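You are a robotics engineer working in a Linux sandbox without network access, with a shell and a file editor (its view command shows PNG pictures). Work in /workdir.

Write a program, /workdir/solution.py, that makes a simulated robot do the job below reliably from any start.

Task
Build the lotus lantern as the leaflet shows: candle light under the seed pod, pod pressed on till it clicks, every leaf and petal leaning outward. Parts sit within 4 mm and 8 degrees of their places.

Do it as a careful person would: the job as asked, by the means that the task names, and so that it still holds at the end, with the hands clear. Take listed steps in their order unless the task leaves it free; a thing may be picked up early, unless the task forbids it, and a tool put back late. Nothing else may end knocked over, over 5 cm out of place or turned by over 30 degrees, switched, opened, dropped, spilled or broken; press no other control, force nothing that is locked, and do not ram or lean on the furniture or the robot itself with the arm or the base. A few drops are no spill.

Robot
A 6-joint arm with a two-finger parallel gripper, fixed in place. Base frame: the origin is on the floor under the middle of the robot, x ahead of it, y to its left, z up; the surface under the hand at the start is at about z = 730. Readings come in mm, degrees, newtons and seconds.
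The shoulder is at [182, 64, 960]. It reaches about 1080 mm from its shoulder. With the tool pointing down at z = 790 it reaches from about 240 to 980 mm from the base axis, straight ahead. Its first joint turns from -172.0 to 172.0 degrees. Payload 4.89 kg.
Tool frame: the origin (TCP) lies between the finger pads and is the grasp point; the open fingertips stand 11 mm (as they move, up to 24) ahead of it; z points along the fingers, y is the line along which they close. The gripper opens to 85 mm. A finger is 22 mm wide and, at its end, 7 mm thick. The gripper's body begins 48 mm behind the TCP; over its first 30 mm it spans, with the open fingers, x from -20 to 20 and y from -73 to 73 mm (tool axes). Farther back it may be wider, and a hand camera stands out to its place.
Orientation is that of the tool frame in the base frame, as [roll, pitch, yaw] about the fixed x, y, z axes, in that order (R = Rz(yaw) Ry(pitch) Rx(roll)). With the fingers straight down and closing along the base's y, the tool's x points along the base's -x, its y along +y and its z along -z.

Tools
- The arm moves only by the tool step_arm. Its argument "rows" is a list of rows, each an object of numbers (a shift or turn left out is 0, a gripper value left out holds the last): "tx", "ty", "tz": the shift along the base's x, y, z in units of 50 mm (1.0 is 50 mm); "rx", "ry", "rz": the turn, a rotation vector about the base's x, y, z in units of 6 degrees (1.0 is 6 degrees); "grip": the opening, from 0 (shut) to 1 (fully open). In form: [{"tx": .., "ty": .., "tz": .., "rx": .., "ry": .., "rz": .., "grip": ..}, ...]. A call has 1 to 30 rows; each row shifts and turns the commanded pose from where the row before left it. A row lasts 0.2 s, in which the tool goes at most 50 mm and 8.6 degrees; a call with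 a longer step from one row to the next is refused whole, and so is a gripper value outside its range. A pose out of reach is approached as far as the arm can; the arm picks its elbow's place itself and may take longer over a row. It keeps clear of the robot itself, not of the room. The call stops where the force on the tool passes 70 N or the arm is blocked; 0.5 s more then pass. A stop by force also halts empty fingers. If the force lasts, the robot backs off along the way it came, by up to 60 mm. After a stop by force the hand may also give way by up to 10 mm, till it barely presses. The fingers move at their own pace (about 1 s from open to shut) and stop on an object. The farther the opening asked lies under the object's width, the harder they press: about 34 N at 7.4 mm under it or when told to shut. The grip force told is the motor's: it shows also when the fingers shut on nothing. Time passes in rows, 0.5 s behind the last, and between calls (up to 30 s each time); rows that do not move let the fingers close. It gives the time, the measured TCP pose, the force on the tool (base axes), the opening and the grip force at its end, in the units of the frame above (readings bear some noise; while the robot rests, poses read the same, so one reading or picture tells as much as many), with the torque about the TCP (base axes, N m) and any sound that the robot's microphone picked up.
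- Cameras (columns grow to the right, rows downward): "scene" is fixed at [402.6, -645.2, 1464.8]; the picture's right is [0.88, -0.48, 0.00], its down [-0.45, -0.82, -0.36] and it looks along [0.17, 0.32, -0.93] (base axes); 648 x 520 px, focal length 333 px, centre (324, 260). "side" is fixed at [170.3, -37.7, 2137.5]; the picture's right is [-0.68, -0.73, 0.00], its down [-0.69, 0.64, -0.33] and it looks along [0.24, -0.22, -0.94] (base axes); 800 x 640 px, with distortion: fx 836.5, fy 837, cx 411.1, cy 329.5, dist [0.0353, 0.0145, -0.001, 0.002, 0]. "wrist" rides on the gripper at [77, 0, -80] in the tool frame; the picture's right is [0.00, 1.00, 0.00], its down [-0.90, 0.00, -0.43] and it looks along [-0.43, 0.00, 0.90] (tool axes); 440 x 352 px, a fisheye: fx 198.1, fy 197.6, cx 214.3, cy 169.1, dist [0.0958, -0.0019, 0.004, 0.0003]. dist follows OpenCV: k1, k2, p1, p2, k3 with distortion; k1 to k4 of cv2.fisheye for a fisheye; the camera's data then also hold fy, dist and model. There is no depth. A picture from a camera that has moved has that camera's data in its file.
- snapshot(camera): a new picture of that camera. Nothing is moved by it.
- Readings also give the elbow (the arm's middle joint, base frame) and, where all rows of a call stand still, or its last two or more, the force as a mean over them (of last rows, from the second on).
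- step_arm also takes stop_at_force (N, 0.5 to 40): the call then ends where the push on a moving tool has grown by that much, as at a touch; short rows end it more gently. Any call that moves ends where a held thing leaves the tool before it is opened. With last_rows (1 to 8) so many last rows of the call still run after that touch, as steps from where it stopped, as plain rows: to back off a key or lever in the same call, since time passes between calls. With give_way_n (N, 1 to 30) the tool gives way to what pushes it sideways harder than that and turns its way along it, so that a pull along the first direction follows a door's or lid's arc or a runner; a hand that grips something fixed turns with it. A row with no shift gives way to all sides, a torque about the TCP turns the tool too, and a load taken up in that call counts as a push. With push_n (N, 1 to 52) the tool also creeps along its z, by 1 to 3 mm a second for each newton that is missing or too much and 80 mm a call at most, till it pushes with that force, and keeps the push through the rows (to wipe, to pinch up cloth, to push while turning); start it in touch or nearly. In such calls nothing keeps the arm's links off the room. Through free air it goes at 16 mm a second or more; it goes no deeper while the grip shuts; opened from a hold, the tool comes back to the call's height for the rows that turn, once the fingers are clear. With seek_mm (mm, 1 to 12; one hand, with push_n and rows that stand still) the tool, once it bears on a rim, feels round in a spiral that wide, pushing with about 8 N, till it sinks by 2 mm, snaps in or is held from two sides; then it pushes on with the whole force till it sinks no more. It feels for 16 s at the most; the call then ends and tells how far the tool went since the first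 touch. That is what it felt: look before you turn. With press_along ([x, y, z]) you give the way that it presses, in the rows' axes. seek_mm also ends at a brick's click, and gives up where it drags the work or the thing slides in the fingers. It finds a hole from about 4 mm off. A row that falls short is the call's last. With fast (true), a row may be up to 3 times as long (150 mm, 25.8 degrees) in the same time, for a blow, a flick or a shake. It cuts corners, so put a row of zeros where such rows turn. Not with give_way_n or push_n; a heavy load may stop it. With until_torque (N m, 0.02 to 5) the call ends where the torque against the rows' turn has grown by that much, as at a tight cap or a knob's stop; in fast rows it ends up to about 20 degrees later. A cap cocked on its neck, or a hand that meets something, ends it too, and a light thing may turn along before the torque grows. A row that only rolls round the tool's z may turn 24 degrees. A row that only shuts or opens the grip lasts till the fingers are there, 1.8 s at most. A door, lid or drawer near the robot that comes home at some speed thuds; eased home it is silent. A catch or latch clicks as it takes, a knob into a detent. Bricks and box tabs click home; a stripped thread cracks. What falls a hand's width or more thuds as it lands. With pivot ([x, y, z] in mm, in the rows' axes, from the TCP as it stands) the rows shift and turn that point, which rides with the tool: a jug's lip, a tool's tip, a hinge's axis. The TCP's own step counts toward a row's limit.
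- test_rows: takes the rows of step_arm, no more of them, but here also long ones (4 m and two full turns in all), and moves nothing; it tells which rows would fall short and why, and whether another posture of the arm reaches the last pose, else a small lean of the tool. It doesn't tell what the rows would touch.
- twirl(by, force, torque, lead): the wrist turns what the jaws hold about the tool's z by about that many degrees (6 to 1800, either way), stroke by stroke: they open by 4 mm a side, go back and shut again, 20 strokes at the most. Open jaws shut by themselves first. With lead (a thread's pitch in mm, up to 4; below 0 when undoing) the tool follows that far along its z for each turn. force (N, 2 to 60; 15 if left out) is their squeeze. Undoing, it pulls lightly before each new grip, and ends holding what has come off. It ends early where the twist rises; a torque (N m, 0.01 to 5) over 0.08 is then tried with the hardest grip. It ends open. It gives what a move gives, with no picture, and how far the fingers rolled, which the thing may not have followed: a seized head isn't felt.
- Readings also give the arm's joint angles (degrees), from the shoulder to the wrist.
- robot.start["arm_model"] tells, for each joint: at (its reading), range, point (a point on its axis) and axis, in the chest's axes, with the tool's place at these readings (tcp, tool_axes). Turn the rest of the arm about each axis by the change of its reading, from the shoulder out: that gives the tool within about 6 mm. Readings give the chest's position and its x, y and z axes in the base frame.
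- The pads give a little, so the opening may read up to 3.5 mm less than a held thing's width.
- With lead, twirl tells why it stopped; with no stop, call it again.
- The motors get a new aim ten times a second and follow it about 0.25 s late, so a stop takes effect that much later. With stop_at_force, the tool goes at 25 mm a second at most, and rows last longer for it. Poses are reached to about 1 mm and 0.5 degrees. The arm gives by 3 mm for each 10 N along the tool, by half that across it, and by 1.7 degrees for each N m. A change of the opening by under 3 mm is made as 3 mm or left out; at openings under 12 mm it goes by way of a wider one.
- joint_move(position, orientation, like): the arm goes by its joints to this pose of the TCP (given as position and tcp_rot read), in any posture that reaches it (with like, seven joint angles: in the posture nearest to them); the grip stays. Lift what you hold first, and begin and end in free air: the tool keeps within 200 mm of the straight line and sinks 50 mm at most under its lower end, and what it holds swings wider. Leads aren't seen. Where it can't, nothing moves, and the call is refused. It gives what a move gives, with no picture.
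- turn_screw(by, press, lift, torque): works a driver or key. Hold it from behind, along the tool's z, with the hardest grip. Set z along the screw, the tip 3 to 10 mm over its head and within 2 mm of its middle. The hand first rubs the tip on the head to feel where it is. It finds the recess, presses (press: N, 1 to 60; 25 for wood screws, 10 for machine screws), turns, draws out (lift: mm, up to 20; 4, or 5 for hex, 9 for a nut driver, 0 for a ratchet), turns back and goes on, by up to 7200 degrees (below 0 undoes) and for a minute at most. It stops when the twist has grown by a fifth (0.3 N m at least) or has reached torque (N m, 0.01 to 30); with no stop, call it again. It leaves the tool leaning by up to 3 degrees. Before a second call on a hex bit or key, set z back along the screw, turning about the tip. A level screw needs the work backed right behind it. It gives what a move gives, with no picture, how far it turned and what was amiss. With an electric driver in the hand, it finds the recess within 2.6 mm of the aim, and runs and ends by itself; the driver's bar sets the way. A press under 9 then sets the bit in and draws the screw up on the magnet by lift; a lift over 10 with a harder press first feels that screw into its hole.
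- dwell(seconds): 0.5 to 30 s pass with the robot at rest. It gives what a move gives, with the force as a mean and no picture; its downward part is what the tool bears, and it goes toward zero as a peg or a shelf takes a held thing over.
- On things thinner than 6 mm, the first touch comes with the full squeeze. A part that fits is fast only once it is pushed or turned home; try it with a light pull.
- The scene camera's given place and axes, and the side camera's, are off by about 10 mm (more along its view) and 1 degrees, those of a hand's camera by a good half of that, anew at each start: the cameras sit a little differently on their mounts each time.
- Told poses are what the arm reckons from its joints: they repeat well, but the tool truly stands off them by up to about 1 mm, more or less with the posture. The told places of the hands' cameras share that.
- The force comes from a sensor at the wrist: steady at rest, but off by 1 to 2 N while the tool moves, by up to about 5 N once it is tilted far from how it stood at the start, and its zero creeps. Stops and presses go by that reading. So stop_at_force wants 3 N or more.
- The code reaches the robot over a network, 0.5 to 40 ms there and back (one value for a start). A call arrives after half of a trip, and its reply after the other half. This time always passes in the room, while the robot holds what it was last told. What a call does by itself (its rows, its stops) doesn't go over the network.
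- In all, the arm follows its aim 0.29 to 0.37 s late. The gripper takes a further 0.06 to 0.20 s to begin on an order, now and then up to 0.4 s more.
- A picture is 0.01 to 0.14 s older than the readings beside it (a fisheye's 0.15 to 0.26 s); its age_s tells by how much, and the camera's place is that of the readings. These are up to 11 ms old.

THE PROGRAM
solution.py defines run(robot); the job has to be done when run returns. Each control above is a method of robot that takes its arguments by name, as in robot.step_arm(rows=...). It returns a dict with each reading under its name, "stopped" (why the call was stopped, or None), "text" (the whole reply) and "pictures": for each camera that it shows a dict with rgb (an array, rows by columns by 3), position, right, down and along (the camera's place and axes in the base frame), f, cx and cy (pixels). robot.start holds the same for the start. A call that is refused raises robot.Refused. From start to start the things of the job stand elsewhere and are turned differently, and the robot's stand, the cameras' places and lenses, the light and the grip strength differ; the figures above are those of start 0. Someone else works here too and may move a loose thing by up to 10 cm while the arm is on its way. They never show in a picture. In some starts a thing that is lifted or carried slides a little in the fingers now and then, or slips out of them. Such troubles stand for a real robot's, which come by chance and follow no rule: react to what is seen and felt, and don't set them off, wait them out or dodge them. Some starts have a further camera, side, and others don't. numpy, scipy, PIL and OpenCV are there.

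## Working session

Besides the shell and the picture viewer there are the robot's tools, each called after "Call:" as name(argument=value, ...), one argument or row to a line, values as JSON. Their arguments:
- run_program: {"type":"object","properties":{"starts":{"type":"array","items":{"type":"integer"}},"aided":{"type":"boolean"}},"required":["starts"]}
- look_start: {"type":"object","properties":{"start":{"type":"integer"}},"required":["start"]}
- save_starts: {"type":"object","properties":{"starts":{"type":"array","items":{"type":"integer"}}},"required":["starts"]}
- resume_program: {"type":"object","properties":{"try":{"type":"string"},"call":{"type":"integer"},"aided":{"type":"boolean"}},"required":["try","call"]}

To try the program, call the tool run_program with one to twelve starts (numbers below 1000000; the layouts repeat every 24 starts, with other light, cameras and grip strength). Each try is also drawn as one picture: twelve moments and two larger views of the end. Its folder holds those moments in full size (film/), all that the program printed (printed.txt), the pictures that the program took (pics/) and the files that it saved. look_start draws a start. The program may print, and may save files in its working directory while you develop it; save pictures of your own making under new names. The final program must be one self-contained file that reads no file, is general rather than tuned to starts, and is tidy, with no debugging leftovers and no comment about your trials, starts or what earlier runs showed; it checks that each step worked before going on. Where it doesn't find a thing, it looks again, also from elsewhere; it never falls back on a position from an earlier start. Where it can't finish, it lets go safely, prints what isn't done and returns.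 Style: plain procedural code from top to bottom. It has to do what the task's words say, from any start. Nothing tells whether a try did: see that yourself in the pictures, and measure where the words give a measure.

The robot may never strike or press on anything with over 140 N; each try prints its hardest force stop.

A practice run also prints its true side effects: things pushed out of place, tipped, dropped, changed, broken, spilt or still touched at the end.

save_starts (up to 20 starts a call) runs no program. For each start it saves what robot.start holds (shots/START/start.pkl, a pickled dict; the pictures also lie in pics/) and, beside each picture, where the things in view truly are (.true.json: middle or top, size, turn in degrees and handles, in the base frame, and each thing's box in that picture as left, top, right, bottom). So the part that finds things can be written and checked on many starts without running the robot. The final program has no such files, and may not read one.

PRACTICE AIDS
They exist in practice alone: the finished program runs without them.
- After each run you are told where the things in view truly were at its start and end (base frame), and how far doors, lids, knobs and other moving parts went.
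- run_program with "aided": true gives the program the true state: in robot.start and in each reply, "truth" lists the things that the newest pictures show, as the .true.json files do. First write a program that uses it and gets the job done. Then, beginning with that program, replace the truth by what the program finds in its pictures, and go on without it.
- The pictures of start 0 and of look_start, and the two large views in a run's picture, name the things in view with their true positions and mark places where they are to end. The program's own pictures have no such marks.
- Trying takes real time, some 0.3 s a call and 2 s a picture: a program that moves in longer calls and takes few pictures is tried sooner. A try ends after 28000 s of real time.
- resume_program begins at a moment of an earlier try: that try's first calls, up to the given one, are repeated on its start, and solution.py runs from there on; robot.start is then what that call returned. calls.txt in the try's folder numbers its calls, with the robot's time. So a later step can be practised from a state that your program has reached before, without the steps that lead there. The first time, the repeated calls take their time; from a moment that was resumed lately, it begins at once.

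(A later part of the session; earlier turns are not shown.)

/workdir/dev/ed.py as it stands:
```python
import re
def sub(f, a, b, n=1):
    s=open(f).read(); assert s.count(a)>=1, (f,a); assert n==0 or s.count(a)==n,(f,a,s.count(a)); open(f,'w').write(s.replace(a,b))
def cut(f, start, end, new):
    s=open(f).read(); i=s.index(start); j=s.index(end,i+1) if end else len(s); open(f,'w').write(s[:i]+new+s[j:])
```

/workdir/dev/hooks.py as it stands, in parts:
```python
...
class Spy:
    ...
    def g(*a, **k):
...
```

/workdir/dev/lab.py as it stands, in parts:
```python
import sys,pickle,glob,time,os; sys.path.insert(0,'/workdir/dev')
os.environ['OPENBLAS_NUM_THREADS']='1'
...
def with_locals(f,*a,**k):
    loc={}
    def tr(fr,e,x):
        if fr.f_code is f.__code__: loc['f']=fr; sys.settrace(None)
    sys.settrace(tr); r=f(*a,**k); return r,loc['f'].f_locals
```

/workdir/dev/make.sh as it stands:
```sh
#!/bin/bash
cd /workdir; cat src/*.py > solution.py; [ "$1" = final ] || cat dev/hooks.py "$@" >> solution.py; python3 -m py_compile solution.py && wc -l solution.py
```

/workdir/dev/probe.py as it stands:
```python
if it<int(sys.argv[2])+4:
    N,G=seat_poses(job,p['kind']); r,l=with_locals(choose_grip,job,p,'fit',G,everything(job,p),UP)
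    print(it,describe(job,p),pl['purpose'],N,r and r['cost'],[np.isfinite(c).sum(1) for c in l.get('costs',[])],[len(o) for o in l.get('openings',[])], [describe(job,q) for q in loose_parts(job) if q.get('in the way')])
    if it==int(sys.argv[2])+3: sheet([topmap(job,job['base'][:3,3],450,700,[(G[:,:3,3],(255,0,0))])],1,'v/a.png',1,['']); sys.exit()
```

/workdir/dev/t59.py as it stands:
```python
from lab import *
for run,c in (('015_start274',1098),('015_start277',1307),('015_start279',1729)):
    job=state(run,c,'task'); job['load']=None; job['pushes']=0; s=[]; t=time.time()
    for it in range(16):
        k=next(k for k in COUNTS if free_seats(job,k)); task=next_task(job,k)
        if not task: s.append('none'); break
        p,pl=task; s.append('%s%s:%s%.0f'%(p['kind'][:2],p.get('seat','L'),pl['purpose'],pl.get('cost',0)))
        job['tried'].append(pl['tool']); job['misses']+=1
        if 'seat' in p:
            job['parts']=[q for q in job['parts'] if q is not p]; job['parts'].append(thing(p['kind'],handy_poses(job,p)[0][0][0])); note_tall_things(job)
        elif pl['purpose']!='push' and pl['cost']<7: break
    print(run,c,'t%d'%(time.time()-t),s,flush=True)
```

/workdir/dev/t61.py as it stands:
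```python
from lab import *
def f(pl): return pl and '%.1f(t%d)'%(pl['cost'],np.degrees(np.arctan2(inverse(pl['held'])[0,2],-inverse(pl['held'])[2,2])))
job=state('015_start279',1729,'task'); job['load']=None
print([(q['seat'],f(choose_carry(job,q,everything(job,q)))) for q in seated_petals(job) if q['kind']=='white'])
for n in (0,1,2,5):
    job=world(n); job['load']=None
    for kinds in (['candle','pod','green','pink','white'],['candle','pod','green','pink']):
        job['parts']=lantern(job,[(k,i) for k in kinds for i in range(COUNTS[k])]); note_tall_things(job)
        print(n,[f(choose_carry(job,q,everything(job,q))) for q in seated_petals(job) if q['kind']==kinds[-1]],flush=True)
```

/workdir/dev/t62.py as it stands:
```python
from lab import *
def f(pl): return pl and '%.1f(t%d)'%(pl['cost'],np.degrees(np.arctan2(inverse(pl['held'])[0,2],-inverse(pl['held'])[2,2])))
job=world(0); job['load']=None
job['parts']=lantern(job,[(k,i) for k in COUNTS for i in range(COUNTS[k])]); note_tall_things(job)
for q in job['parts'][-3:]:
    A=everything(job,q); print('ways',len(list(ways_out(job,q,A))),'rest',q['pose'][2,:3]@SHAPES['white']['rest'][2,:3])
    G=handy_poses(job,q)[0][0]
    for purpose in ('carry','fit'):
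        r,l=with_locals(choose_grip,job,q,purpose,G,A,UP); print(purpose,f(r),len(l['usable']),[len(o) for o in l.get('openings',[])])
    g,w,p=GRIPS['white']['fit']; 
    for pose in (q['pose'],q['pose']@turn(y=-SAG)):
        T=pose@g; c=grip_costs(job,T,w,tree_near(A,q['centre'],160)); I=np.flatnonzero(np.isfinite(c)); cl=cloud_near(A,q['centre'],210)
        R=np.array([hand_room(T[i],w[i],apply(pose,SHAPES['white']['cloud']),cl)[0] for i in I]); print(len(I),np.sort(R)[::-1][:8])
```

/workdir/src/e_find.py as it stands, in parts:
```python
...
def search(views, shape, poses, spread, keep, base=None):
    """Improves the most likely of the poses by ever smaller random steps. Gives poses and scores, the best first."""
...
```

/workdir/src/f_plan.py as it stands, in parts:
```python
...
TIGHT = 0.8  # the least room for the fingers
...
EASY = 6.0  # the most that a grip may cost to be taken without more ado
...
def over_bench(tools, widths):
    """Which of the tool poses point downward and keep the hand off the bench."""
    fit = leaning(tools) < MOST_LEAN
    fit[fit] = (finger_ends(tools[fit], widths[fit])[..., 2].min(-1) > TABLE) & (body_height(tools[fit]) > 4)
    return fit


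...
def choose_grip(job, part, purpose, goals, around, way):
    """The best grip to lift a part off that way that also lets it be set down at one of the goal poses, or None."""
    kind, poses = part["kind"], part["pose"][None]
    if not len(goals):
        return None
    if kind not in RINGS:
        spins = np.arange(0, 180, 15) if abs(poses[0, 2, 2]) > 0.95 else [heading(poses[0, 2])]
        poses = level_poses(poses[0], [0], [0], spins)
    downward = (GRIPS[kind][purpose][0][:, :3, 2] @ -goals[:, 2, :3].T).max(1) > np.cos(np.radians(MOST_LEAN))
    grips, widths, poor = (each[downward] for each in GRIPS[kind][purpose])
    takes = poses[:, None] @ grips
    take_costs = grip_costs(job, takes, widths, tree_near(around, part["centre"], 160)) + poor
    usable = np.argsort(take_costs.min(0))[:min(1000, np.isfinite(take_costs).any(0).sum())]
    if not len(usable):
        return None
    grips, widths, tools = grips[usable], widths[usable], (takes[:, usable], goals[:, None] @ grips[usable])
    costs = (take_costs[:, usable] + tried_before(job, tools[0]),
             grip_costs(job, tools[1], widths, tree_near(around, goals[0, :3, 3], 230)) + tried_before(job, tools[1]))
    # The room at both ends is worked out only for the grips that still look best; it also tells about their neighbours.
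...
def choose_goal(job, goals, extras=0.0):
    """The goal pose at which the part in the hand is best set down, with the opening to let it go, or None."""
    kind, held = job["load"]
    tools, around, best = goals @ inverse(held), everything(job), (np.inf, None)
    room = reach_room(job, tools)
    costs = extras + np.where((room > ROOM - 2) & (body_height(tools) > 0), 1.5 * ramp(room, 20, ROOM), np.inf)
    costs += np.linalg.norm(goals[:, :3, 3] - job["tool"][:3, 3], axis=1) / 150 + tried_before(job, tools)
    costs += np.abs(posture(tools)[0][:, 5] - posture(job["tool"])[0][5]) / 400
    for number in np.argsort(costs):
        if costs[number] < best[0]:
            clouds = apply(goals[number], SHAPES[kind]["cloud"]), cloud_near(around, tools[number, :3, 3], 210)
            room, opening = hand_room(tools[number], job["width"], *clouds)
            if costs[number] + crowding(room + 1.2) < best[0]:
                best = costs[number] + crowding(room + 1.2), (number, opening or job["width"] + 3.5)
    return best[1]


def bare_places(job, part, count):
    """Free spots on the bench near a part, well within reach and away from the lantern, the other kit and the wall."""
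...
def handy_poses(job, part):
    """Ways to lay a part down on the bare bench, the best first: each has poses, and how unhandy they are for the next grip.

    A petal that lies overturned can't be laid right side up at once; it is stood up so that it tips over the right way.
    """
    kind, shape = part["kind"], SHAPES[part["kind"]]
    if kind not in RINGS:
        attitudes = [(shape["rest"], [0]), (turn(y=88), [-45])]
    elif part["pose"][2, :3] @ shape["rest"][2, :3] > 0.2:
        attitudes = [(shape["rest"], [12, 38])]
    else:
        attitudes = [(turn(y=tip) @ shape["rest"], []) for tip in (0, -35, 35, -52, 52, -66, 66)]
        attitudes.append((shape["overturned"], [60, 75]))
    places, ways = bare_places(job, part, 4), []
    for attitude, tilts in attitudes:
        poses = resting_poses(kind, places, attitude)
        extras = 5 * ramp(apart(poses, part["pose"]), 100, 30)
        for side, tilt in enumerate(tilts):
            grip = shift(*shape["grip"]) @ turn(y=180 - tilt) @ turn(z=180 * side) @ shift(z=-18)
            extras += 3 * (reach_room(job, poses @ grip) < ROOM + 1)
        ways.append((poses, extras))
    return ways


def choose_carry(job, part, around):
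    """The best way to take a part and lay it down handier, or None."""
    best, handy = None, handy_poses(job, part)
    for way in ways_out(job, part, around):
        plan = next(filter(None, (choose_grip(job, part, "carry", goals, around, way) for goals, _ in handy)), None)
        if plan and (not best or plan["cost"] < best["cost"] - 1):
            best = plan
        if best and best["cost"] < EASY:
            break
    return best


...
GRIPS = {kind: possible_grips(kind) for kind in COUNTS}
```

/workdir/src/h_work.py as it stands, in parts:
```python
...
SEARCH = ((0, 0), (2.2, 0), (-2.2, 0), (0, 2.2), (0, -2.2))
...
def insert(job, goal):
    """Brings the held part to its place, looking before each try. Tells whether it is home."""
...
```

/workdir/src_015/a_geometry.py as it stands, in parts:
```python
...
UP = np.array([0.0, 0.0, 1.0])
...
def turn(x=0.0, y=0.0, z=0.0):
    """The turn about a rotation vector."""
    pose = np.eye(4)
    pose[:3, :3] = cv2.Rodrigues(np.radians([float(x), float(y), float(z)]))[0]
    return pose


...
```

```bash
cd /workdir; cat > /tmp/p5.py <<'EOF'
import sys; sys.path.insert(0,'/workdir/dev')
from ed import *
F='/workdir/src/f_plan.py'
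cut(F,'    downward = (GRIPS[kind]','    takes = poses','''    possible = over_bench(goals[0] @ GRIPS[kind][purpose][0], GRIPS[kind][purpose][1])
    grips, widths, poor = (each[possible] for each in GRIPS[kind][purpose])
''')
EOF
python3 /tmp/p5.py; cat >> dev/t62.py <<'EOF'
tt=lambda g: np.round(np.degrees(np.arctan2(g[:,0,2],-g[:,2,2])))+1000*(g[:,0,0]>0)
print('room ok',np.unique(tt(g[I][R>TIGHT]))); print('goal ok',np.unique(tt(g[over_bench(G[0]@g,w)])))
r,l=with_locals(choose_grip,job,q,'carry',G,A,UP); print('usable',np.unique(tt(l['grips'])),'finite goals',np.unique(tt(l['grips'][np.isfinite(l['costs'][1]).any(0)])), len(G))
EOF
python3 dev/t62.py | tail -8
```

```text
ways 1 rest 0.35845529087741757
carry 12.8(t20) 47 [16, 1]
fit None 15 [7, 0]
2081 [4.39 4.39 4.35 4.35 4.35 4.35 4.35 4.35]
2116 [3.26 3.26 3.26 3.26 3.26 3.26 3.09 3.09]
room ok [ -36.  -28.  -20.  -12.   -4.    4.   12.   20.  964.  972.  980.  988.  996. 1004. 1012. 1020. 1028.]
goal ok [   4.   12.   20.   28.   36.   44.   52.   60.   68.   76.   84.   92.  100.  108.  116.  124.  132.  140. 1036. 1044. 1052. 1060. 1068. 1076. 1084. 1092. 1100. 1108.]
usable [   4.    5.   12.   13.   20.   21. 1028. 1036.] finite goals [  12.   13.   20.   21. 1028. 1036.] 48
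```

```bash
cd /workdir; cat > /tmp/p6.py <<'EOF'
import sys; sys.path.insert(0,'/workdir/dev')
from ed import *
F='/workdir/src/f_plan.py'
sub(F,'attitudes = [(shape["rest"], [12, 38])]','attitudes = [(shape["rest"], [12, 38]), (turn(y=-30) @ shape["rest"], [])]')
cut(F,'''        plan = next(filter(None, (choose_grip''','''    return best


# ---------------------------------------------------------------- pushing''','''        for goals, _ in handy:
            plan = choose_grip(job, part, "carry", goals, around, way)
            if plan and (not best or plan["cost"] < best["cost"] - 1):
                best = plan
            if best and best["cost"] < EASY:
                return best
''')
EOF
python3 /tmp/p6.py; (python3 dev/t61.py > /tmp/a.txt &); sed -i 's/range(16)/range(9)/' dev/t59.py; python3 dev/t59.py; cat /tmp/a.txt
```

```text
015_start274 1098 t44 ['wh1:carry3', 'wh5:carry3', 'pi4:carry5', 'pi2:carry5', 'pi5:carry3', 'pi3:carry4', 'whL:carry6']
015_start277 1307 t104 ['whL:push0', 'whL:push0', 'whL:push0', 'wh3:carry3', 'wh5:carry3', 'wh1:carry3', 'pi5:carry5', 'pi6:carry5', 'pi4:carry4']
015_start279 1729 t187 ['wh1:carry3', 'whL:carry11', 'whL:carry12', 'wh0:carry3', 'wh3:carry3', 'wh5:carry3', 'wh4:carry3', 'pi3:carry10', 'pi7:carry5']
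[(5, '2.7(t-3)'), (3, '3.1(t-3)'), (1, '3.1(t-3)'), (4, '2.7(t-3)'), (0, '2.7(t-3)')]
0 ['2.7(t-3)', '2.7(t-3)', '3.1(t-3)', '2.7(t-3)', '2.7(t-3)', '2.7(t-3)']
0 ['4.8(t-3)', '4.8(t-3)', '4.8(t-3)', '5.2(t-3)', '4.8(t-3)', '4.8(t-3)', '4.8(t-3)', '4.8(t-3)']
1 ['2.7(t-3)', '2.7(t-3)', '3.1(t-3)', '2.7(t-3)', '2.7(t-3)', '2.7(t-3)']
1 ['4.8(t-3)', '4.8(t-3)', '4.8(t-3)', '5.2(t-3)', '4.8(t-3)', '4.8(t-3)', '4.8(t-3)', '4.8(t-3)']
2 ['2.7(t-3)', '2.7(t-3)', '3.1(t-3)', '2.7(t-3)', '2.7(t-3)', '2.7(t-3)']
2 ['5.1(t11)', '4.8(t-3)', '4.8(t-3)', '5.2(t-3)', '4.8(t-3)', '4.8(t-3)', '4.8(t-3)', '5.1(t11)']
5 ['2.7(t-3)', '2.7(t-3)', '3.1(t-3)', '2.7(t-3)', '2.7(t-3)', '2.7(t-3)']
5 ['4.8(t-3)', '4.8(t-3)', '4.8(t-3)', '5.2(t-3)', '4.8(t-3)', '4.8(t-3)', '4.8(t-3)', '4.8(t-3)']
```

```bash
cd /workdir; cd dev; (python3 t20.py "[12,20]" > /tmp/dry_a.txt 2>&1 &) ; python3 t20.py "[7,17,19]"; cat /tmp/dry_a.txt; cd ..; dev/make.sh dev/drop.py
```

```text
7 t38 . . pi1 pi1 wh5 wh3 wh2 gr2 pi2 piPUSH5 gr8 piPUSH13 pi1 . . . . . . . pi2 . . . pi1 . pi1 . . . . wh2 . . wh2 .
17 t36 . . pi2 wh2 wh1 pi5 pi1 whPUSH3 wh8 . . . . . . . . pi2 . . . pi1 . wh2 . . . . wh2 . wh2 .
19 t32 . . pi5 wh2 wh2 wh4 wh2 grPUSH19 gr6 . . . . . . . . . pi3 . . . wh5 . . . . . .
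12 t30 . . pi3 pi1 wh2 wh2 wh2 wh2 piPUSH8 pi3 whPUSH19 whPUSH13 wh4 . gr3 .6 . . . . . . . pi4 . . . . . . . . wh3 .
20 t45 . . pi2 wh2 gr1 pi1 pi3 pi6 pi1 piPUSH19 whPUSH8 whPUSH8 wh8 . . . . . . . . . pi2 . pi3 . . wh2 . . wh2 . . wh5 . .6
2182 solution.py
```

Call:
run_program(
  starts=[288,294,295,300,304,305,306,307,310,311],
  aided=true,
)

```text
start 288: the program ran to its end; ended at 2498 s after 1690 calls; force stops 0; side effects: none; picture: runs/018_start288/film.png
truly, at the start (base frame, mm): green leaf middle [451.0, -695.0, 732.0], turned 101.0 degrees; green leaf middle [612.0, -602.0, 768.0], turned 0.0 degrees; green leaf middle [550.0, -731.0, 732.0], turned 39.0 degrees; green leaf middle [840.0, -604.0, 732.0], turned -144.0 degrees; pink petal middle [693.0, -27.0, 740.0], turned 95.0 degrees; pink petal middle [610.0, -65.0, 787.0], turned 0.0 degrees; pink petal middle [865.0, -38.0, 734.0], turned 64.0 degrees; pink petal middle [401.0, -41.0, 734.0], turned 44.0 degrees; pink petal middle [513.0, -205.0, 734.0], turned -15.0 degrees; pink petal middle [569.0, -173.0, 748.0], turned 112.0 degrees; pink petal middle [682.0, -145.0, 787.0], turned 0.0 degrees; pink petal middle [776.0, -186.0, 739.0], turned -36.0 degrees; white petal middle [762.0, -359.0, 736.0], turned 75.0 degrees; white petal middle [714.0, -690.0, 736.0], turned 18.0 degrees; white petal middle [399.0, -427.0, 736.0], turned -146.0 degrees; white petal middle [458.0, -615.0, 742.0], turned 12.0 degrees
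truly, at the end (base frame, mm): green leaf middle [672.0, -429.0, 770.0], turned -67.0 degrees; green leaf middle [531.0, -372.0, 770.0], turned -157.0 degrees; green leaf middle [588.0, -231.0, 770.0], turned 113.0 degrees; green leaf middle [729.0, -288.0, 770.0], turned 23.0 degrees; pink petal middle [690.0, -389.0, 801.0], turned -45.0 degrees; pink petal middle [629.0, -246.0, 801.0], turned 90.0 degrees; pink petal middle [571.0, -390.0, 801.0], turned -135.0 degrees; pink petal middle [630.0, -414.0, 801.0], turned -90.0 degrees; pink petal middle [689.0, -270.0, 801.0], turned 45.0 degrees; pink petal middle [546.0, -330.0, 801.0], turned -180.0 degrees; pink petal middle [714.0, -330.0, 801.0], turned 0.0 degrees; pink petal middle [570.0, -271.0, 801.0], turned 135.0 degrees; white petal middle [671.0, -306.0, 816.0], turned 30.0 degrees; white petal middle [629.0, -282.0, 816.0], turned 90.0 degrees; white petal middle [630.0, -378.0, 816.0], turned -90.0 degrees; white petal middle [589.0, -354.0, 816.0], turned -150.0 degrees
The lantern is built.

start 294: the program ran to its end; ended at 1892 s after 1293 calls; force stops 0; side effects: none; picture: runs/018_start294/film.png
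truly, at the start (base frame, mm): green leaf middle [676.0, -676.0, 733.0], turned -166.0 degrees; green leaf middle [870.0, -562.0, 732.0], turned 173.0 degrees; green leaf middle [607.0, -547.0, 751.0], turned -89.0 degrees; green leaf middle [775.0, -541.0, 768.0], turned 3.0 degrees; pink petal middle [430.0, -42.0, 734.0], turned 47.0 degrees; pink petal middle [660.0, -15.0, 787.0], turned 0.0 degrees; pink petal middle [764.0, -141.0, 739.0], turned -21.0 degrees; pink petal middle [804.0, -15.0, 787.0], turned 0.0 degrees; pink petal middle [421.0, -230.0, 734.0], turned 154.0 degrees; pink petal middle [581.0, 26.0, 739.0], turned 120.0 degrees; pink petal middle [894.0, 25.0, 734.0], turned -147.0 degrees; pink petal middle [517.0, -347.0, 734.0], turned -137.0 degrees; white petal middle [564.0, -394.0, 736.0], turned 15.0 degrees; white petal middle [622.0, -647.0, 737.0], turned -38.0 degrees; white petal middle [818.0, -300.0, 736.0], turned -117.0 degrees; white petal middle [722.0, -393.0, 736.0], turned 170.0 degrees
truly, at the end (base frame, mm): green leaf middle [639.0, -181.0, 770.0], turned 113.0 degrees; green leaf middle [581.0, -321.0, 770.0], turned -157.0 degrees; green leaf middle [722.0, -379.0, 770.0], turned -67.0 degrees; green leaf middle [779.0, -238.0, 770.0], turned 23.0 degrees; pink petal middle [620.0, -221.0, 801.0], turned 135.0 degrees; pink petal middle [680.0, -364.0, 801.0], turned -90.0 degrees; pink petal middle [740.0, -339.0, 801.0], turned -45.0 degrees; pink petal middle [739.0, -220.0, 801.0], turned 45.0 degrees; pink petal middle [680.0, -196.0, 801.0], turned 90.0 degrees; pink petal middle [764.0, -280.0, 801.0], turned 0.0 degrees; pink petal middle [621.0, -340.0, 801.0], turned -135.0 degrees; pink petal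 middle [596.0, -280.0, 801.0], turned -180.0 degrees; white petal middle [721.0, -303.0, 816.0], turned -30.0 degrees; white petal middle [680.0, -232.0, 816.0], turned 90.0 degrees; white petal middle [639.0, -304.0, 816.0], turned -150.0 degrees; white petal middle [721.0, -256.0, 816.0], turned 30.0 degrees
The lantern is built.

start 295: the program ran to its end; ended at 2210 s after 1489 calls; force stops 0; side effects: none; picture: runs/018_start295/film.png
truly, at the start (base frame, mm): green leaf middle [599.0, -705.0, 732.0], turned -29.0 degrees; green leaf middle [741.0, -753.0, 732.0], turned 107.0 degrees; green leaf middle [729.0, -605.0, 768.0], turned 0.0 degrees; green leaf middle [901.0, -607.0, 732.0], turned -77.0 degrees; pink petal middle [496.0, -208.0, 734.0], turned 12.0 degrees; pink petal middle [597.0, -80.0, 748.0], turned -100.0 degrees; pink petal middle [672.0, -143.0, 744.0], turned 79.0 degrees; pink petal middle [732.0, -37.0, 740.0], turned 5.0 degrees; pink petal middle [531.0, -375.0, 734.0], turned 59.0 degrees; pink petal middle [919.0, -71.0, 734.0], turned -51.0 degrees; pink petal middle [803.0, -278.0, 740.0], turned -180.0 degrees; pink petal middle [809.0, -162.0, 787.0], turned -5.0 degrees; white petal middle [679.0, -490.0, 755.0], turned 71.0 degrees; white petal middle [531.0, -541.0, 747.0], turned 6.0 degrees; white petal middle [721.0, -485.0, 751.0], turned -44.0 degrees; white petal middle [799.0, -400.0, 736.0], turned -152.0 degrees
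truly, at the end (base frame, mm): green leaf middle [779.0, -289.0, 770.0], turned 23.0 degrees; green leaf middle [581.0, -372.0, 770.0], turned -157.0 degrees; green leaf middle [722.0, -429.0, 770.0], turned -67.0 degrees; green leaf middle [639.0, -231.0, 770.0], turned 113.0 degrees; pink petal middle [764.0, -330.0, 801.0], turned 0.0 degrees; pink petal middle [680.0, -246.0, 801.0], turned 90.0 degrees; pink petal middle [680.0, -414.0, 801.0], turned -90.0 degrees; pink petal middle [620.0, -271.0, 801.0], turned 135.0 degrees; pink petal middle [740.0, -389.0, 801.0], turned -45.0 degrees; pink petal middle [621.0, -390.0, 801.0], turned -135.0 degrees; pink petal middle [596.0, -330.0, 801.0], turned -180.0 degrees; pink petal middle [739.0, -270.0, 801.0], turned 45.0 degrees; white petal middle [721.0, -306.0, 816.0], turned 30.0 degrees; white petal middle [721.0, -354.0, 816.0], turned -30.0 degrees; white petal middle [679.0, -282.0, 816.0], turned 90.0 degrees; white petal middle [639.0, -354.0, 816.0], turned -150.0 degrees
The lantern is built.

start 300: the program ran to its end; ended at 3409 s after 2294 calls; force stops 0; side effects: none; picture: runs/018_start300/film.png
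truly, at the start (base frame, mm): green leaf middle [602.0, -738.0, 732.0], turned 78.0 degrees; green leaf middle [456.0, -508.0, 732.0], turned 57.0 degrees; green leaf middle [680.0, -617.0, 738.0], turned -57.0 degrees; green leaf middle [803.0, -589.0, 768.0], turned 1.0 degrees; pink petal middle [462.0, -133.0, 734.0], turned -78.0 degrees; pink petal middle [719.0, -97.0, 748.0], turned -173.0 degrees; pink petal middle [542.0, -227.0, 734.0], turned -13.0 degrees; pink petal middle [849.0, -15.0, 734.0], turned 79.0 degrees; pink petal middle [639.0, -184.0, 740.0], turned -29.0 degrees; pink petal middle [505.0, -426.0, 734.0], turned -88.0 degrees; pink petal middle [469.0, -12.0, 734.0], turned -150.0 degrees; pink petal middle [780.0, -189.0, 737.0], turned 165.0 degrees; white petal middle [831.0, -361.0, 736.0], turned 67.0 degrees; white petal middle [621.0, -474.0, 750.0], turned -99.0 degrees; white petal middle [684.0, -496.0, 761.0], turned -141.0 degrees; white petal middle [755.0, -717.0, 736.0], turned -128.0 degrees
truly, at the end (base frame, mm): green leaf middle [779.0, -289.0, 770.0], turned 23.0 degrees; green leaf middle [581.0, -372.0, 770.0], turned -157.0 degrees; green leaf middle [638.0, -232.0, 770.0], turned 113.0 degrees; green leaf middle [722.0, -429.0, 770.0], turned -67.0 degrees; pink petal middle [620.0, -272.0, 801.0], turned 135.0 degrees; pink petal middle [681.0, -414.0, 801.0], turned -90.0 degrees; pink petal middle [679.0, -247.0, 801.0], turned 90.0 degrees; pink petal middle [596.0, -331.0, 801.0], turned -180.0 degrees; pink petal middle [764.0, -330.0, 801.0], turned 0.0 degrees; pink petal middle [621.0, -390.0, 801.0], turned -135.0 degrees; pink petal middle [739.0, -271.0, 801.0], turned 45.0 degrees; pink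 petal middle [740.0, -389.0, 801.0], turned -45.0 degrees; white petal middle [680.0, -378.0, 816.0], turned -90.0 degrees; white petal middle [721.0, -306.0, 816.0], turned 30.0 degrees; white petal middle [721.0, -354.0, 816.0], turned -30.0 degrees; white petal middle [680.0, -283.0, 816.0], turned 90.0 degrees
The lantern is built.

start 304: the program ran to its end; ended at 2764 s after 1834 calls; force stops 0; side effects: none; picture: runs/018_start304/film.png
truly, at the start (base frame, mm): green leaf middle [518.0, -445.0, 732.0], turned 115.0 degrees; green leaf middle [516.0, -551.0, 732.0], turned -11.0 degrees; green leaf middle [676.0, -537.0, 744.0], turned 89.0 degrees; green leaf middle [804.0, -682.0, 732.0], turned 38.0 degrees; pink petal middle [454.0, -37.0, 734.0], turned 2.0 degrees; pink petal middle [464.0, -200.0, 734.0], turned 99.0 degrees; pink petal middle [775.0, -36.0, 757.0], turned -101.0 degrees; pink petal middle [731.0, -108.0, 758.0], turned 2.0 degrees; pink petal middle [564.0, -240.0, 734.0], turned 76.0 degrees; pink petal middle [706.0, -33.0, 757.0], turned -2.0 degrees; pink petal middle [944.0, 60.0, 734.0], turned 76.0 degrees; pink petal middle [854.0, -95.0, 787.0], turned 0.0 degrees; white petal middle [633.0, -416.0, 738.0], turned -55.0 degrees; white petal middle [825.0, -440.0, 750.0], turned -130.0 degrees; white petal middle [895.0, -500.0, 736.0], turned 103.0 degrees; white petal middle [669.0, -621.0, 736.0], turned 2.0 degrees
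truly, at the end (base frame, mm): green leaf middle [830.0, -236.0, 770.0], turned 24.0 degrees; green leaf middle [635.0, -324.0, 770.0], turned -156.0 degrees; green leaf middle [688.0, -182.0, 770.0], turned 114.0 degrees; green leaf middle [777.0, -378.0, 770.0], turned -66.0 degrees; pink petal middle [671.0, -223.0, 801.0], turned 137.0 degrees; pink petal middle [730.0, -196.0, 801.0], turned 92.0 degrees; pink petal middle [790.0, -219.0, 801.0], turned 47.0 degrees; pink petal middle [735.0, -364.0, 801.0], turned -88.0 degrees; pink petal middle [794.0, -337.0, 801.0], turned -43.0 degrees; pink petal middle [676.0, -342.0, 801.0], turned -133.0 degrees; pink petal middle [816.0, -277.0, 801.0], turned 2.0 degrees; pink petal middle [649.0, -283.0, 801.0], turned -178.0 degrees; white petal middle [734.0, -328.0, 816.0], turned -88.0 degrees; white petal middle [670.0, -328.0, 772.0], turned 174.0 degrees; white petal middle [692.0, -305.0, 816.0], turned -148.0 degrees; white petal middle [773.0, -255.0, 816.0], turned 32.0 degrees
Not done. Parts still to be fitted: 1 white

start 305: the program ran to its end; ended at 2922 s after 1899 calls; force stops 0; side effects: none; picture: runs/018_start305/film.png
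truly, at the start (base frame, mm): green leaf middle [525.0, -565.0, 747.0], turned -5.0 degrees; green leaf middle [609.0, -555.0, 768.0], turned 0.0 degrees; green leaf middle [679.0, -555.0, 768.0], turned 0.0 degrees; green leaf middle [685.0, -662.0, 732.0], turned 165.0 degrees; pink petal middle [488.0, -147.0, 735.0], turned 176.0 degrees; pink petal middle [610.0, -15.0, 787.0], turned 0.0 degrees; pink petal middle [351.0, -33.0, 734.0], turned -160.0 degrees; pink petal middle [866.0, -26.0, 735.0], turned -78.0 degrees; pink petal middle [776.0, -173.0, 734.0], turned 44.0 degrees; pink petal middle [355.0, -163.0, 734.0], turned 56.0 degrees; pink petal middle [632.0, -138.0, 739.0], turned -79.0 degrees; pink petal middle [754.0, -95.0, 787.0], turned 0.0 degrees; white petal middle [432.0, -428.0, 736.0], turned 81.0 degrees; white petal middle [470.0, -300.0, 736.0], turned -20.0 degrees; white petal middle [519.0, -645.0, 736.0], turned -14.0 degrees; white petal middle [718.0, -507.0, 741.0], turned 130.0 degrees
truly, at the end (base frame, mm): green leaf middle [672.0, -379.0, 770.0], turned -67.0 degrees; green leaf middle [531.0, -322.0, 770.0], turned -157.0 degrees; green leaf middle [729.0, -238.0, 770.0], turned 23.0 degrees; green leaf middle [588.0, -181.0, 770.0], turned 113.0 degrees; pink petal middle [631.0, -364.0, 801.0], turned -90.0 degrees; pink petal middle [630.0, -196.0, 801.0], turned 90.0 degrees; pink petal middle [571.0, -340.0, 801.0], turned -135.0 degrees; pink petal middle [571.0, -221.0, 801.0], turned 135.0 degrees; pink petal middle [690.0, -339.0, 801.0], turned -45.0 degrees; pink petal middle [689.0, -220.0, 801.0], turned 45.0 degrees; pink petal middle [546.0, -281.0, 801.0], turned -180.0 degrees; pink petal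 middle [714.0, -280.0, 801.0], turned 0.0 degrees; white petal middle [630.0, -328.0, 816.0], turned -90.0 degrees; white petal middle [671.0, -303.0, 816.0], turned -30.0 degrees; white petal middle [588.0, -257.0, 816.0], turned 150.0 degrees; white petal middle [671.0, -256.0, 816.0], turned 30.0 degrees
The lantern is built.

start 306: the program ran to its end; ended at 2160 s after 1428 calls; force stops 0; side effects: none; picture: runs/018_start306/film.png
truly, at the start (base frame, mm): green leaf middle [609.0, -725.0, 732.0], turned -69.0 degrees; green leaf middle [819.0, -732.0, 732.0], turned -149.0 degrees; green leaf middle [677.0, -629.0, 738.0], turned -78.0 degrees; green leaf middle [911.0, -599.0, 732.0], turned -15.0 degrees; pink petal middle [472.0, -7.0, 734.0], turned 71.0 degrees; pink petal middle [448.0, -143.0, 734.0], turned 179.0 degrees; pink petal middle [732.0, -65.0, 787.0], turned 0.0 degrees; pink petal middle [931.0, -37.0, 734.0], turned 38.0 degrees; pink petal middle [569.0, -112.0, 748.0], turned 179.0 degrees; pink petal middle [815.0, -433.0, 734.0], turned -96.0 degrees; pink petal middle [646.0, -27.0, 740.0], turned 10.0 degrees; pink petal middle [804.0, -145.0, 787.0], turned 0.0 degrees; white petal middle [538.0, -240.0, 736.0], turned 98.0 degrees; white petal middle [518.0, -499.0, 743.0], turned 22.0 degrees; white petal middle [475.0, -344.0, 736.0], turned 80.0 degrees; white petal middle [717.0, -480.0, 741.0], turned -22.0 degrees
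truly, at the end (base frame, mm): green leaf middle [639.0, -231.0, 770.0], turned 113.0 degrees; green leaf middle [581.0, -372.0, 770.0], turned -157.0 degrees; green leaf middle [779.0, -289.0, 770.0], turned 23.0 degrees; green leaf middle [721.0, -429.0, 770.0], turned -67.0 degrees; pink petal middle [764.0, -330.0, 801.0], turned 0.0 degrees; pink petal middle [680.0, -246.0, 801.0], turned 90.0 degrees; pink petal middle [739.0, -271.0, 801.0], turned 45.0 degrees; pink petal middle [621.0, -390.0, 801.0], turned -135.0 degrees; pink petal middle [596.0, -331.0, 801.0], turned -180.0 degrees; pink petal middle [620.0, -271.0, 801.0], turned 135.0 degrees; pink petal middle [680.0, -414.0, 801.0], turned -90.0 degrees; pink petal middle [740.0, -389.0, 801.0], turned -45.0 degrees; white petal middle [721.0, -354.0, 816.0], turned -30.0 degrees; white petal middle [679.0, -283.0, 816.0], turned 90.0 degrees; white petal middle [639.0, -307.0, 816.0], turned 150.0 degrees; white petal middle [721.0, -306.0, 816.0], turned 30.0 degrees
The lantern is built.

start 307: the program ran to its end; ended at 3701 s after 2442 calls; force stops 0; side effects: lotus inner is still touched; picture: runs/018_start307/film.png
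truly, at the start (base frame, mm): green leaf middle [724.0, -597.0, 752.0], turned -172.0 degrees; green leaf middle [826.0, -739.0, 732.0], turned -137.0 degrees; green leaf middle [702.0, -715.0, 732.0], turned 66.0 degrees; green leaf middle [514.0, -404.0, 732.0], turned 125.0 degrees; pink petal middle [641.0, -73.0, 787.0], turned 1.0 degrees; pink petal middle [519.0, -56.0, 734.0], turned -167.0 degrees; pink petal middle [720.0, -25.0, 743.0], turned -84.0 degrees; pink petal middle [946.0, -18.0, 734.0], turned 109.0 degrees; pink petal middle [834.0, 29.0, 734.0], turned 121.0 degrees; pink petal middle [665.0, -191.0, 739.0], turned -34.0 degrees; pink petal middle [473.0, -264.0, 734.0], turned -162.0 degrees; pink petal middle [778.0, -112.0, 746.0], turned -174.0 degrees; white petal middle [598.0, -265.0, 736.0], turned 82.0 degrees; white petal middle [532.0, -675.0, 736.0], turned -171.0 degrees; white petal middle [621.0, -553.0, 742.0], turned 47.0 degrees; white petal middle [848.0, -411.0, 736.0], turned -171.0 degrees
truly, at the end (base frame, mm): green leaf middle [770.0, -433.0, 770.0], turned -70.0 degrees; green leaf middle [632.0, -370.0, 770.0], turned -160.0 degrees; green leaf middle [834.0, -295.0, 770.0], turned 20.0 degrees; green leaf middle [695.0, -232.0, 770.0], turned 110.0 degrees; pink petal middle [817.0, -336.0, 801.0], turned -2.0 degrees; pink petal middle [672.0, -390.0, 801.0], turned -137.0 degrees; pink petal middle [790.0, -394.0, 801.0], turned -47.0 degrees; pink petal middle [676.0, -271.0, 801.0], turned 133.0 degrees; pink petal middle [794.0, -275.0, 801.0], turned 43.0 degrees; pink petal middle [736.0, -249.0, 801.0], turned 88.0 degrees; pink petal middle [730.0, -417.0, 801.0], turned -92.0 degrees; pink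 petal middle [649.0, -330.0, 801.0], turned 178.0 degrees; white petal middle [734.0, -285.0, 816.0], turned 88.0 degrees; white petal middle [691.0, -355.0, 816.0], turned -152.0 degrees; white petal middle [775.0, -310.0, 816.0], turned 28.0 degrees; white petal middle [392.0, -337.0, 791.0], turned -153.0 degrees
CRASH

start 310: the program ran to its end; ended at 1965 s after 1315 calls; force stops 0; side effects: none; picture: runs/018_start310/film.png
truly, at the start (base frame, mm): green leaf middle [670.0, 455.0, 732.0], turned 62.0 degrees; green leaf middle [608.0, 598.0, 752.0], turned 23.0 degrees; green leaf middle [745.0, 649.0, 732.0], turned 101.0 degrees; green leaf middle [619.0, 820.0, 732.0], turned 77.0 degrees; pink petal middle [342.0, 365.0, 734.0], turned -75.0 degrees; pink petal middle [280.0, 705.0, 739.0], turned -94.0 degrees; pink petal middle [151.0, 741.0, 736.0], turned -147.0 degrees; pink petal middle [249.0, 362.0, 734.0], turned 92.0 degrees; pink petal middle [145.0, 488.0, 787.0], turned 90.0 degrees; pink petal middle [145.0, 560.0, 787.0], turned 90.0 degrees; pink petal middle [-31.0, 615.0, 734.0], turned -103.0 degrees; pink petal middle [16.0, 451.0, 743.0], turned -25.0 degrees; white petal middle [446.0, 675.0, 740.0], turned -79.0 degrees; white petal middle [499.0, 392.0, 736.0], turned 51.0 degrees; white petal middle [478.0, 522.0, 743.0], turned 43.0 degrees; white petal middle [433.0, 643.0, 737.0], turned -172.0 degrees
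truly, at the end (base frame, mm): green leaf middle [372.0, 481.0, 770.0], turned -67.0 degrees; green leaf middle [289.0, 679.0, 770.0], turned 113.0 degrees; green leaf middle [231.0, 539.0, 770.0], turned -157.0 degrees; green leaf middle [429.0, 622.0, 770.0], turned 23.0 degrees; pink petal middle [414.0, 580.0, 801.0], turned 0.0 degrees; pink petal middle [331.0, 496.0, 801.0], turned -90.0 degrees; pink petal middle [271.0, 639.0, 801.0], turned 135.0 degrees; pink petal middle [330.0, 664.0, 801.0], turned 90.0 degrees; pink petal middle [246.0, 580.0, 801.0], turned -180.0 degrees; pink petal middle [389.0, 640.0, 801.0], turned 45.0 degrees; pink petal middle [390.0, 521.0, 801.0], turned -45.0 degrees; pink petal middle [271.0, 520.0, 801.0], turned -135.0 degrees; white petal middle [283.0, 580.0, 816.0], turned -180.0 degrees; white petal middle [306.0, 539.0, 816.0], turned -120.0 degrees; white petal middle [306.0, 621.0, 816.0], turned 120.0 degrees; white petal middle [354.0, 539.0, 816.0], turned -60.0 degrees
The lantern is built.

start 311: the program ran to its end; ended at 3704 s after 2353 calls; force stops 0; side effects: none; picture: runs/018_start311/film.png
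truly, at the start (base frame, mm): green leaf middle [867.0, -667.0, 732.0], turned -92.0 degrees; green leaf middle [709.0, -555.0, 768.0], turned 0.0 degrees; green leaf middle [459.0, -433.0, 732.0], turned -170.0 degrees; green leaf middle [927.0, -570.0, 732.0], turned -67.0 degrees; pink petal middle [538.0, -109.0, 734.0], turned 174.0 degrees; pink petal middle [737.0, -44.0, 748.0], turned -55.0 degrees; pink petal middle [483.0, -225.0, 734.0], turned 141.0 degrees; pink petal middle [861.0, -18.0, 787.0], turned 1.0 degrees; pink petal middle [484.0, -31.0, 734.0], turned -32.0 degrees; pink petal middle [583.0, -328.0, 734.0], turned 80.0 degrees; pink petal middle [796.0, -111.0, 744.0], turned 83.0 degrees; pink petal middle [948.0, 2.0, 734.0], turned -77.0 degrees; white petal middle [630.0, -461.0, 748.0], turned -100.0 degrees; white petal middle [653.0, -661.0, 737.0], turned -9.0 degrees; white petal middle [552.0, -451.0, 736.0], turned -63.0 degrees; white petal middle [511.0, -606.0, 736.0], turned -146.0 degrees
truly, at the end (base frame, mm): green leaf middle [629.0, -325.0, 770.0], turned -156.0 degrees; green leaf middle [825.0, -237.0, 770.0], turned 24.0 degrees; green leaf middle [683.0, -183.0, 770.0], turned 114.0 degrees; green leaf middle [381.0, -662.0, 732.0], turned -120.0 degrees; pink petal middle [464.0, -93.0, 734.0], turned 60.0 degrees; pink petal middle [372.0, -194.0, 734.0], turned -120.0 degrees; pink petal middle [382.0, 38.0, 734.0], turned 31.0 degrees; pink petal middle [501.0, 45.0, 734.0], turned 118.0 degrees; pink petal middle [387.0, -555.0, 734.0], turned -150.0 degrees; pink petal middle [581.0, -671.0, 734.0], turned -180.0 degrees; pink petal middle [503.0, -581.0, 734.0], turned -119.0 degrees; pink petal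 middle [363.0, -79.0, 734.0], turned 0.0 degrees; white petal middle [422.0, -288.0, 736.0], turned -120.0 degrees; white petal middle [740.0, -388.0, 739.0], turned 141.0 degrees; white petal middle [402.0, -423.0, 736.0], turned -180.0 degrees; white petal middle [520.0, -355.0, 736.0], turned -149.0 degrees
CRASH
```

```bash
cd /workdir; cat > dev/seq.py <<'EOF'
import sys,glob,re
for f in sorted(glob.glob(f'/workdir/runs/{sys.argv[1]}*/out.txt')):
    s=[]
    for l in open(f):
        m=re.search(r'TASK (..)\S+ \S+ t(\d+)\) (\w)\w+ (c[\d.]+)?',l)
        if m: s.append(' '+m[1][0]+{'f':'','c':'~','p':'>'}[m[3]])
        if 'take False' in l: s.append('x')
        if 'approach False' in l: s.append('?')
        if 'press False' in l: s.append("'")
        if 'FIT False' in l: s.append('!')
        if 'TAP' in l: s.append('[tap%s]'%l.split()[4])
        if 'DROPPED' in l: s.append('[DROP@%s]'%l.split()[0])
        elif 'left the tool' in l: s.append('[slip]')
        elif 'out of reach' in l: s.append('[reach]')
        elif 'thud' in l: s.append('[thud]')
        elif 'its limit' in l or 'blocked' in l: s.append('[FORCE]')
        if 'SURVEY' in l: s.append(' S')
        if 'SEARCH L' in l: s.append(' SEARCH')
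        if 'CHECK False' in l: s.append(' BAD@'+l.split()[0])
        if 'BASE AGAIN' in l: s.append(' BASE')
        if ' rack ' in l and 'moved' in l and float(l.split()[-2])>6: s.append('[rack%s]'%l.split()[-2])
        if 'Error' in l and 'raise' not in l: s.append(' '+l.strip())
        if 'END' in l: s.append(' END t%s %s'%(l.split()[1],l.split()[3]))
    print(f.split('/')[3][9:],''.join(s))
EOF
python3 dev/seq.py 018
```

```text
288  c p p~ p~ w> w~ w~ g g g g p p p p p[DROP@603]! p> p> p> p~ p~ p~ p~ g~ p~ g p p p p p p[rack6.1] p[slip]! p~ p p[rack28.4] w w w w[slip]x w~ w w~ w w~ w[slip][DROP@1590]! w~[slip]x w~ w END t2498 cpu200
294  c p[tap2] p~ p~ w~ w~ w~ w> w> w~[slip]x w> w~ g g g w~ g p p p p[slip]x p p p p p[DROP@872]! p~ p BASE! p w w w w w w[slip][DROP@1208]! w~[thud] w END t1892 cpu105
295  c p p~ p~ w~ w~ w~ g~ p~ p> p~ p> p~ g> g~ g g g[DROP@566]! g~ g g p p p p p p p' p~ p w w w w w w[DROP@1246]! w~ w~ w~ w w w END t2210 cpu200
300  c p p~ p~ w~ w~ w~ p~ p> p> p> p~ w> w> w> g~ w~ g~ g~ g~ g g g g p p p p p p p[DROP@1012]! p~ p~ p~[thud] p p w~ w w w w[DROP@1337]! S w~ w w~ w S SEARCH w~ w~ w~ w~ w~ p~ p~ p~ w~ p' p p w'''''! w w w w w~[thud] w w END t3409 cpu244
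304  c p[tap24] w~ w~ w~ g~x g~ w~[slip] S w> w> w~ g g g w~ g[DROP@557]! g p[slip]! p~ p p p p[slip]x p p p p p~ p w w w[slip]! w~ w w[slip][DROP@1203]! S w~ w w S SEARCH w~ w~[slip]x BAD@1442 w~x w~? w~ S w w S S S S S S END t2764 cpu224
305  c p p~ w~ w~ p~ w> w~ g g g g p p' p p~ p[DROP@613]! p~ p~[thud] p p~ p p' p p~ p w~ w w w w w~ w w~ w[DROP@1185]! w~ w~ w~ w~ w~ p~ p~ p~ w~ p p p w w w w w w END t2922 cpu265
306  c p w~ w~ w~ g~ g~ w> w~ g g g~ g g~ g p p p p p~ p p p p[thud][DROP@817]! p~ p~ p~ p~[thud] p p p w w w w[DROP@1207]! w~ w~ w~ w~ w~ w~ w w END t2160 cpu112
307  c p p~x p~ w~ w~ w~ w~ g> g> g> g> g~[slip]x g~ g g g g p p p p[DROP@748]! p~ p~ p~ p p~ p p p p p p p w~ w w w w w w[DROP@1451]! w~x w~ w~x w~ w~ w~ w~ p~ w~ p w w w w w w~ w~ w~ w~ w~ w~ w~ w~ w~ w~ w~ w~ w~ w~ w~ w~ w~ w~ w~ w~ w~ TimeoutError END t3701 cpu483
310  c p p~ w~ w~ w~ g~ g g g g~ g p p p p p p[slip]x p~ p p[slip]x p[DROP@739]! p~x p~ p p~ p w w[slip]x w w w[slip][DROP@1058]! w~ w w[slip]! w~ w~ w w! w END t1965 cpu79
311  c p p~ p~ g~ g~ g g g g p p p p p[DROP@562]! p~ p p~ p p p~[slip] p w~ w w w w~ w[DROP@973]! w~ w~x w~x w~ w~ p~ S p[slip]x p w w w w~ w w> w~ w~ w S S S S w~? S S SEARCH w~ w~ w~ w~ w~ p~ p~ p~ p~x p~? p~? p~x p~? p~ p~ p~ p~ p~ g~ w~ TimeoutError END t3704 cpu553
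```

```bash
cd /workdir; s(){ awk -v a=$2 -v b=$3 '$1>=a && $1<=b' runs/018_start$1/out.txt | grep -E "$4" | sed 's/  */ /g; s/ cpu.*//; s/ doubted//' | cut -c1-${5:-150}; echo; }; s 304 1395 1900 "TASK|parts|SURVEY|SEARCH|!!|take|approach F"; s 307 1990 2130 "TASK|parts|FIT|PUT"
```

```text
1395 2117 take True w 40.8
1407 2135 parts 19 new ['white(-216,-87,z7 r583 t71) 1.72'] gone ['white(-215,-87,z35 r583 t41)'] 0
1417 2145 TASK white(-43,25,z94 r675 t2) carry c3.6 w41 o51 lean9 t11 m0.00
1424 2167 !! stopped in row 6: the held thing left the tool; the commanded pose is now the measured one [] [1.0, -0.2, 0.7] 26.4
1426 2170 take False w 40.1
1432 2175 parts 20 new ['white(-69,2,z90 r661 t38) 0.96'] gone [] 0
1442 2186 TASK white(43,-24,z94 r775 t3) carry c3.6 w41 o51 lean16 t20 m0.00
1448 2205 !! stopped in row 6: the force on the tool changed by as much as was asked; the commanded pose now lies on the ro [] [1.9, 0.9, 2.2] 26.9
1450 2209 take False w 40.1
1456 2215 parts 19 new ['white(-66,0,z91 r665 t31) 0.87'] gone ['white(-68,2,z92 r661 t38)'] 0
1466 2232 parts 19 new ['white(-66,0,z92 r665 t39) 1.05'] gone ['white(-66,0,z91 r665 t31)'] 1
1466 2232 TASK white(46,-24,z94 r778 t3) carry c5.1 w41 o47 lean7 t-3 m0.00
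1468 2243 approach False q0.28 s1.0 [-0.2 -0.3 0. ]
1474 2250 parts 20 new ['white(214,-201,z64 r1006 t16) 1.17'] gone [] 1
1490 2275 TASK white(-65,0,z92 r665 t39) carry c5.2 w41 o45 lean43 t52T m1.00
1498 2289 take True w 40.8
1516 2320 parts 19 new [] gone ['white(214,-201,z64 r1006 t16)'] 0
1516 2320 SURVEY ['white(-216,-87,z5 r583 t71)', 'white(-230,23,z6 r507 t71)']
1556 2378 TASK white(-215,-87,z6 r583 t71) fit c3.4 w41 o56 lean35 t36T m1.68
1564 2393 take True w 40.8
1597 2440 TASK white(-231,23,z8 r507 t71) fit c5.4 w41 o56 lean59 t11 m1.74
1606 2458 take True w 40.8
1630 2492 SURVEY []
1664 2534 SURVEY []
1698 2579 SURVEY []
1732 2625 SURVEY []
1766 2671 SURVEY []
1800 2717 SURVEY []

1993 3071 TASK white(-318,-151,z6 r597 t71) fit c5.0 w41 o56 lean51 t20 m1.80
2027 3121 FIT True white (5, 44.3)
2033 3130 TASK white(-233,-240,z6 r719 t72) carry c1.7 w41 o56 lean4 t76 m1.73
2041 3145 PUT (0.0, 55.8) white(-320,-319,z6 r740 t72)
2053 3160 TASK white(-319,-320,z6 r740 t71) carry c1.7 w41 o56 lean4 t68 m1.82
2061 3171 PUT (0.0, 55.8) white(-255,-271,z6 r732 t72)
2073 3189 TASK white(-255,-271,z6 r732 t71) carry c1.7 w41 o56 lean4 t68 m1.75
2081 3200 PUT (0.0, 55.8) white(-255,-271,z6 r732 t72)
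2093 3217 TASK white(-256,-271,z5 r731 t71) carry c1.7 w41 o56 lean3 t68 m1.79
2101 3229 PUT (0.0, 55.8) white(-231,-192,z6 r682 t72)
2113 3246 TASK white(-232,-191,z6 r681 t71) carry c1.7 w41 o56 lean4 t68 m1.79
2121 3258 PUT (0.0, 55.8) white(-231,-192,z6 r682 t72)
```

```bash
cd /workdir; s(){ awk -v a=$2 -v b=$3 '$1>=a && $1<=b' runs/018_start$1/out.txt | grep -E "$4" | sed 's/  */ /g; s/ cpu.*//; s/ doubted//' | cut -c1-${5:-150}; echo; }; s 311 1080 1190 "TASK|parts|!!" 200; s 311 1380 1760 "TASK|SURVEY|SEARCH|parts 20 new ..white.*gone ..\s|parts 19 new .. " 140; s 311 1980 2100 "TASK|approach|take|!!" 130; s 294 930 1010 "BASE|base|load|TASK|FIT"
```

```text
1115 1694 TASK white(-43,25,z94 r675 t2) carry c3.1 w41 o56 lean41 t44T m0.00
1151 1769 TASK pink(59,-58,z79 r803 t3) carry c7.4 w55 o61 lean15 t-12 m0.00
1171 1820 parts 20 new ['pink(-227,-307,z9 r733 t57) 1.80'] gone ['pink(-232,-304,z37 r728 t28)'] 0
1187 1846 parts 19 new [] gone ['white(30,-53,z79 r775 t50)'] 0

1408 2177 TASK white(-20,-334,z11 r892 t66) carry c1.2 w41 o51 lean1 t68 m1.64
1428 2209 TASK white(-231,-305,z7 r729 t72) fit c5.2 w41 o56 lean52 t20 m1.79
1466 2264 TASK white(25,-414,z6 r980 t72) push [-86. 30.] n19 lean27 m1.85
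1503 2318 TASK white(-30,-418,z5 r945 t72) carry c2.3 w14 o29 lean3 t76 m1.72
1522 2351 TASK white(-230,-303,z6 r728 t71) carry c1.9 w41 o56 lean12 t84 m1.74
1542 2378 TASK white(-319,-231,z6 r618 t72) fit c5.3 w41 o56 lean52 t20 m1.74
1576 2427 SURVEY []
1600 2453 parts 20 new ['white(113,-26,z95 r840 t158) 0.85'] gone [] 0
1606 2466 parts 19 new [] gone ['white(113,-26,z95 r840 t158)'] 0
1606 2466 SURVEY []
1640 2509 SURVEY []
1674 2554 SURVEY []
1698 2583 parts 20 new ['white(106,-35,z101 r838 t150) 0.99'] gone [] 0
1698 2583 TASK white(106,-35,z101 r838 t150) carry c3.3 w14 o29 lean44 t164 m0.99
1706 2599 parts 19 new [] gone ['white(106,-35,z101 r838 t150)'] 0
1716 2612 SURVEY []
1750 2658 SURVEY []

1994 3045 TASK pink(59,59,z79 r761 t2) carry c4.3 w56 o66 lean13 t-3 m0.00
1996 3058 approach True q0.95 s1.0 [ 0.1 -0.2 0. ]
2002 3066 take True w 55.7
2024 3099 TASK pink(0,-83,z79 r761 t3) carry c4.0 w56 o66 lean13 t-3 m0.00
2026 3114 approach True q0.88 s1.0 [-1.1 -0. 0. ]
2030 3124 !! stopped in row 6: the force on the tool changed by as much as was asked; the commanded pose now lies on the ro [] [0.
2033 3129 take False w 58.0
2049 3148 TASK pink(0,-83,z79 r761 t3) carry c4.7 w55 o61 lean23 t-19T m0.00
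2052 3166 approach False q0.14 s1.0 [0. 0.1 0. ]
2068 3186 TASK pink(0,-83,z79 r762 t3) carry c7.6 w56 o62 lean41 t44T m0.00
2070 3197 approach False q0.15 s1.0 [-1.1 0.2 0. ]
2086 3218 TASK pink(0,-83,z79 r761 t3) carry c7.5 w56 o66 lean13 t-3 m0.00
2088 3232 approach True q0.55 s1.0 [-1.8 0.7 0. ]
2092 3239 !! stopped in row 6: the force on the tool changed by as much as was asked; the commanded pose now lies on the ro [] [0.
2095 3245 take False w 55.7

 930 1361 load q0.31/k0.30 [ 0. -0. -0.] [0. 0. 0.]
 930 1361 base q0.28 n175 [0.5 0.3 0.1]
 936 1368 base q0.78 n496 [ 0.2 -0.1 -0.1]
 936 1368 BASE AGAIN True
 938 1373 load q0.28/k0.25 [ 0. -0. -0.] [0. 0. 0.]
 941 1377 load q0.31/k0.26 [ 0. -0. -0.] [0. 0. 0.]
 944 1386 FIT False pink (5, 60.8)
 960 1405 base q0.74 n659 [0.1 0.1 0.1]
 960 1405 TASK pink(-239,-82,z9 r525 t58) fit c3.0 w55 o70 lean22 t36T m1.80
 968 1419 load q0.90/k0.91 [-0.3 -0. 0. ] [-0.1 0.2 0.2]
 970 1422 load q0.97/k0.95 [ 0. -0. 0.] [0. 0. 0.]
 970 1422 base q0.73 n83 [ 0.3 0.4 -0. ]
 972 1424 load q0.93/k0.92 [ 0. -0. 0.] [0. 0. 0.]
 972 1424 base q0.73 n58 [-0. 0. 0.]
 991 1448 FIT True pink (5, 58.3)
1001 1459 base q0.72 n587 [-0.3 -0.3 -0. ]
1007 1467 TASK white(-187,69,z7 r480 t71) fit c3.1 w41 o56 lean19 t52T m1.55
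```

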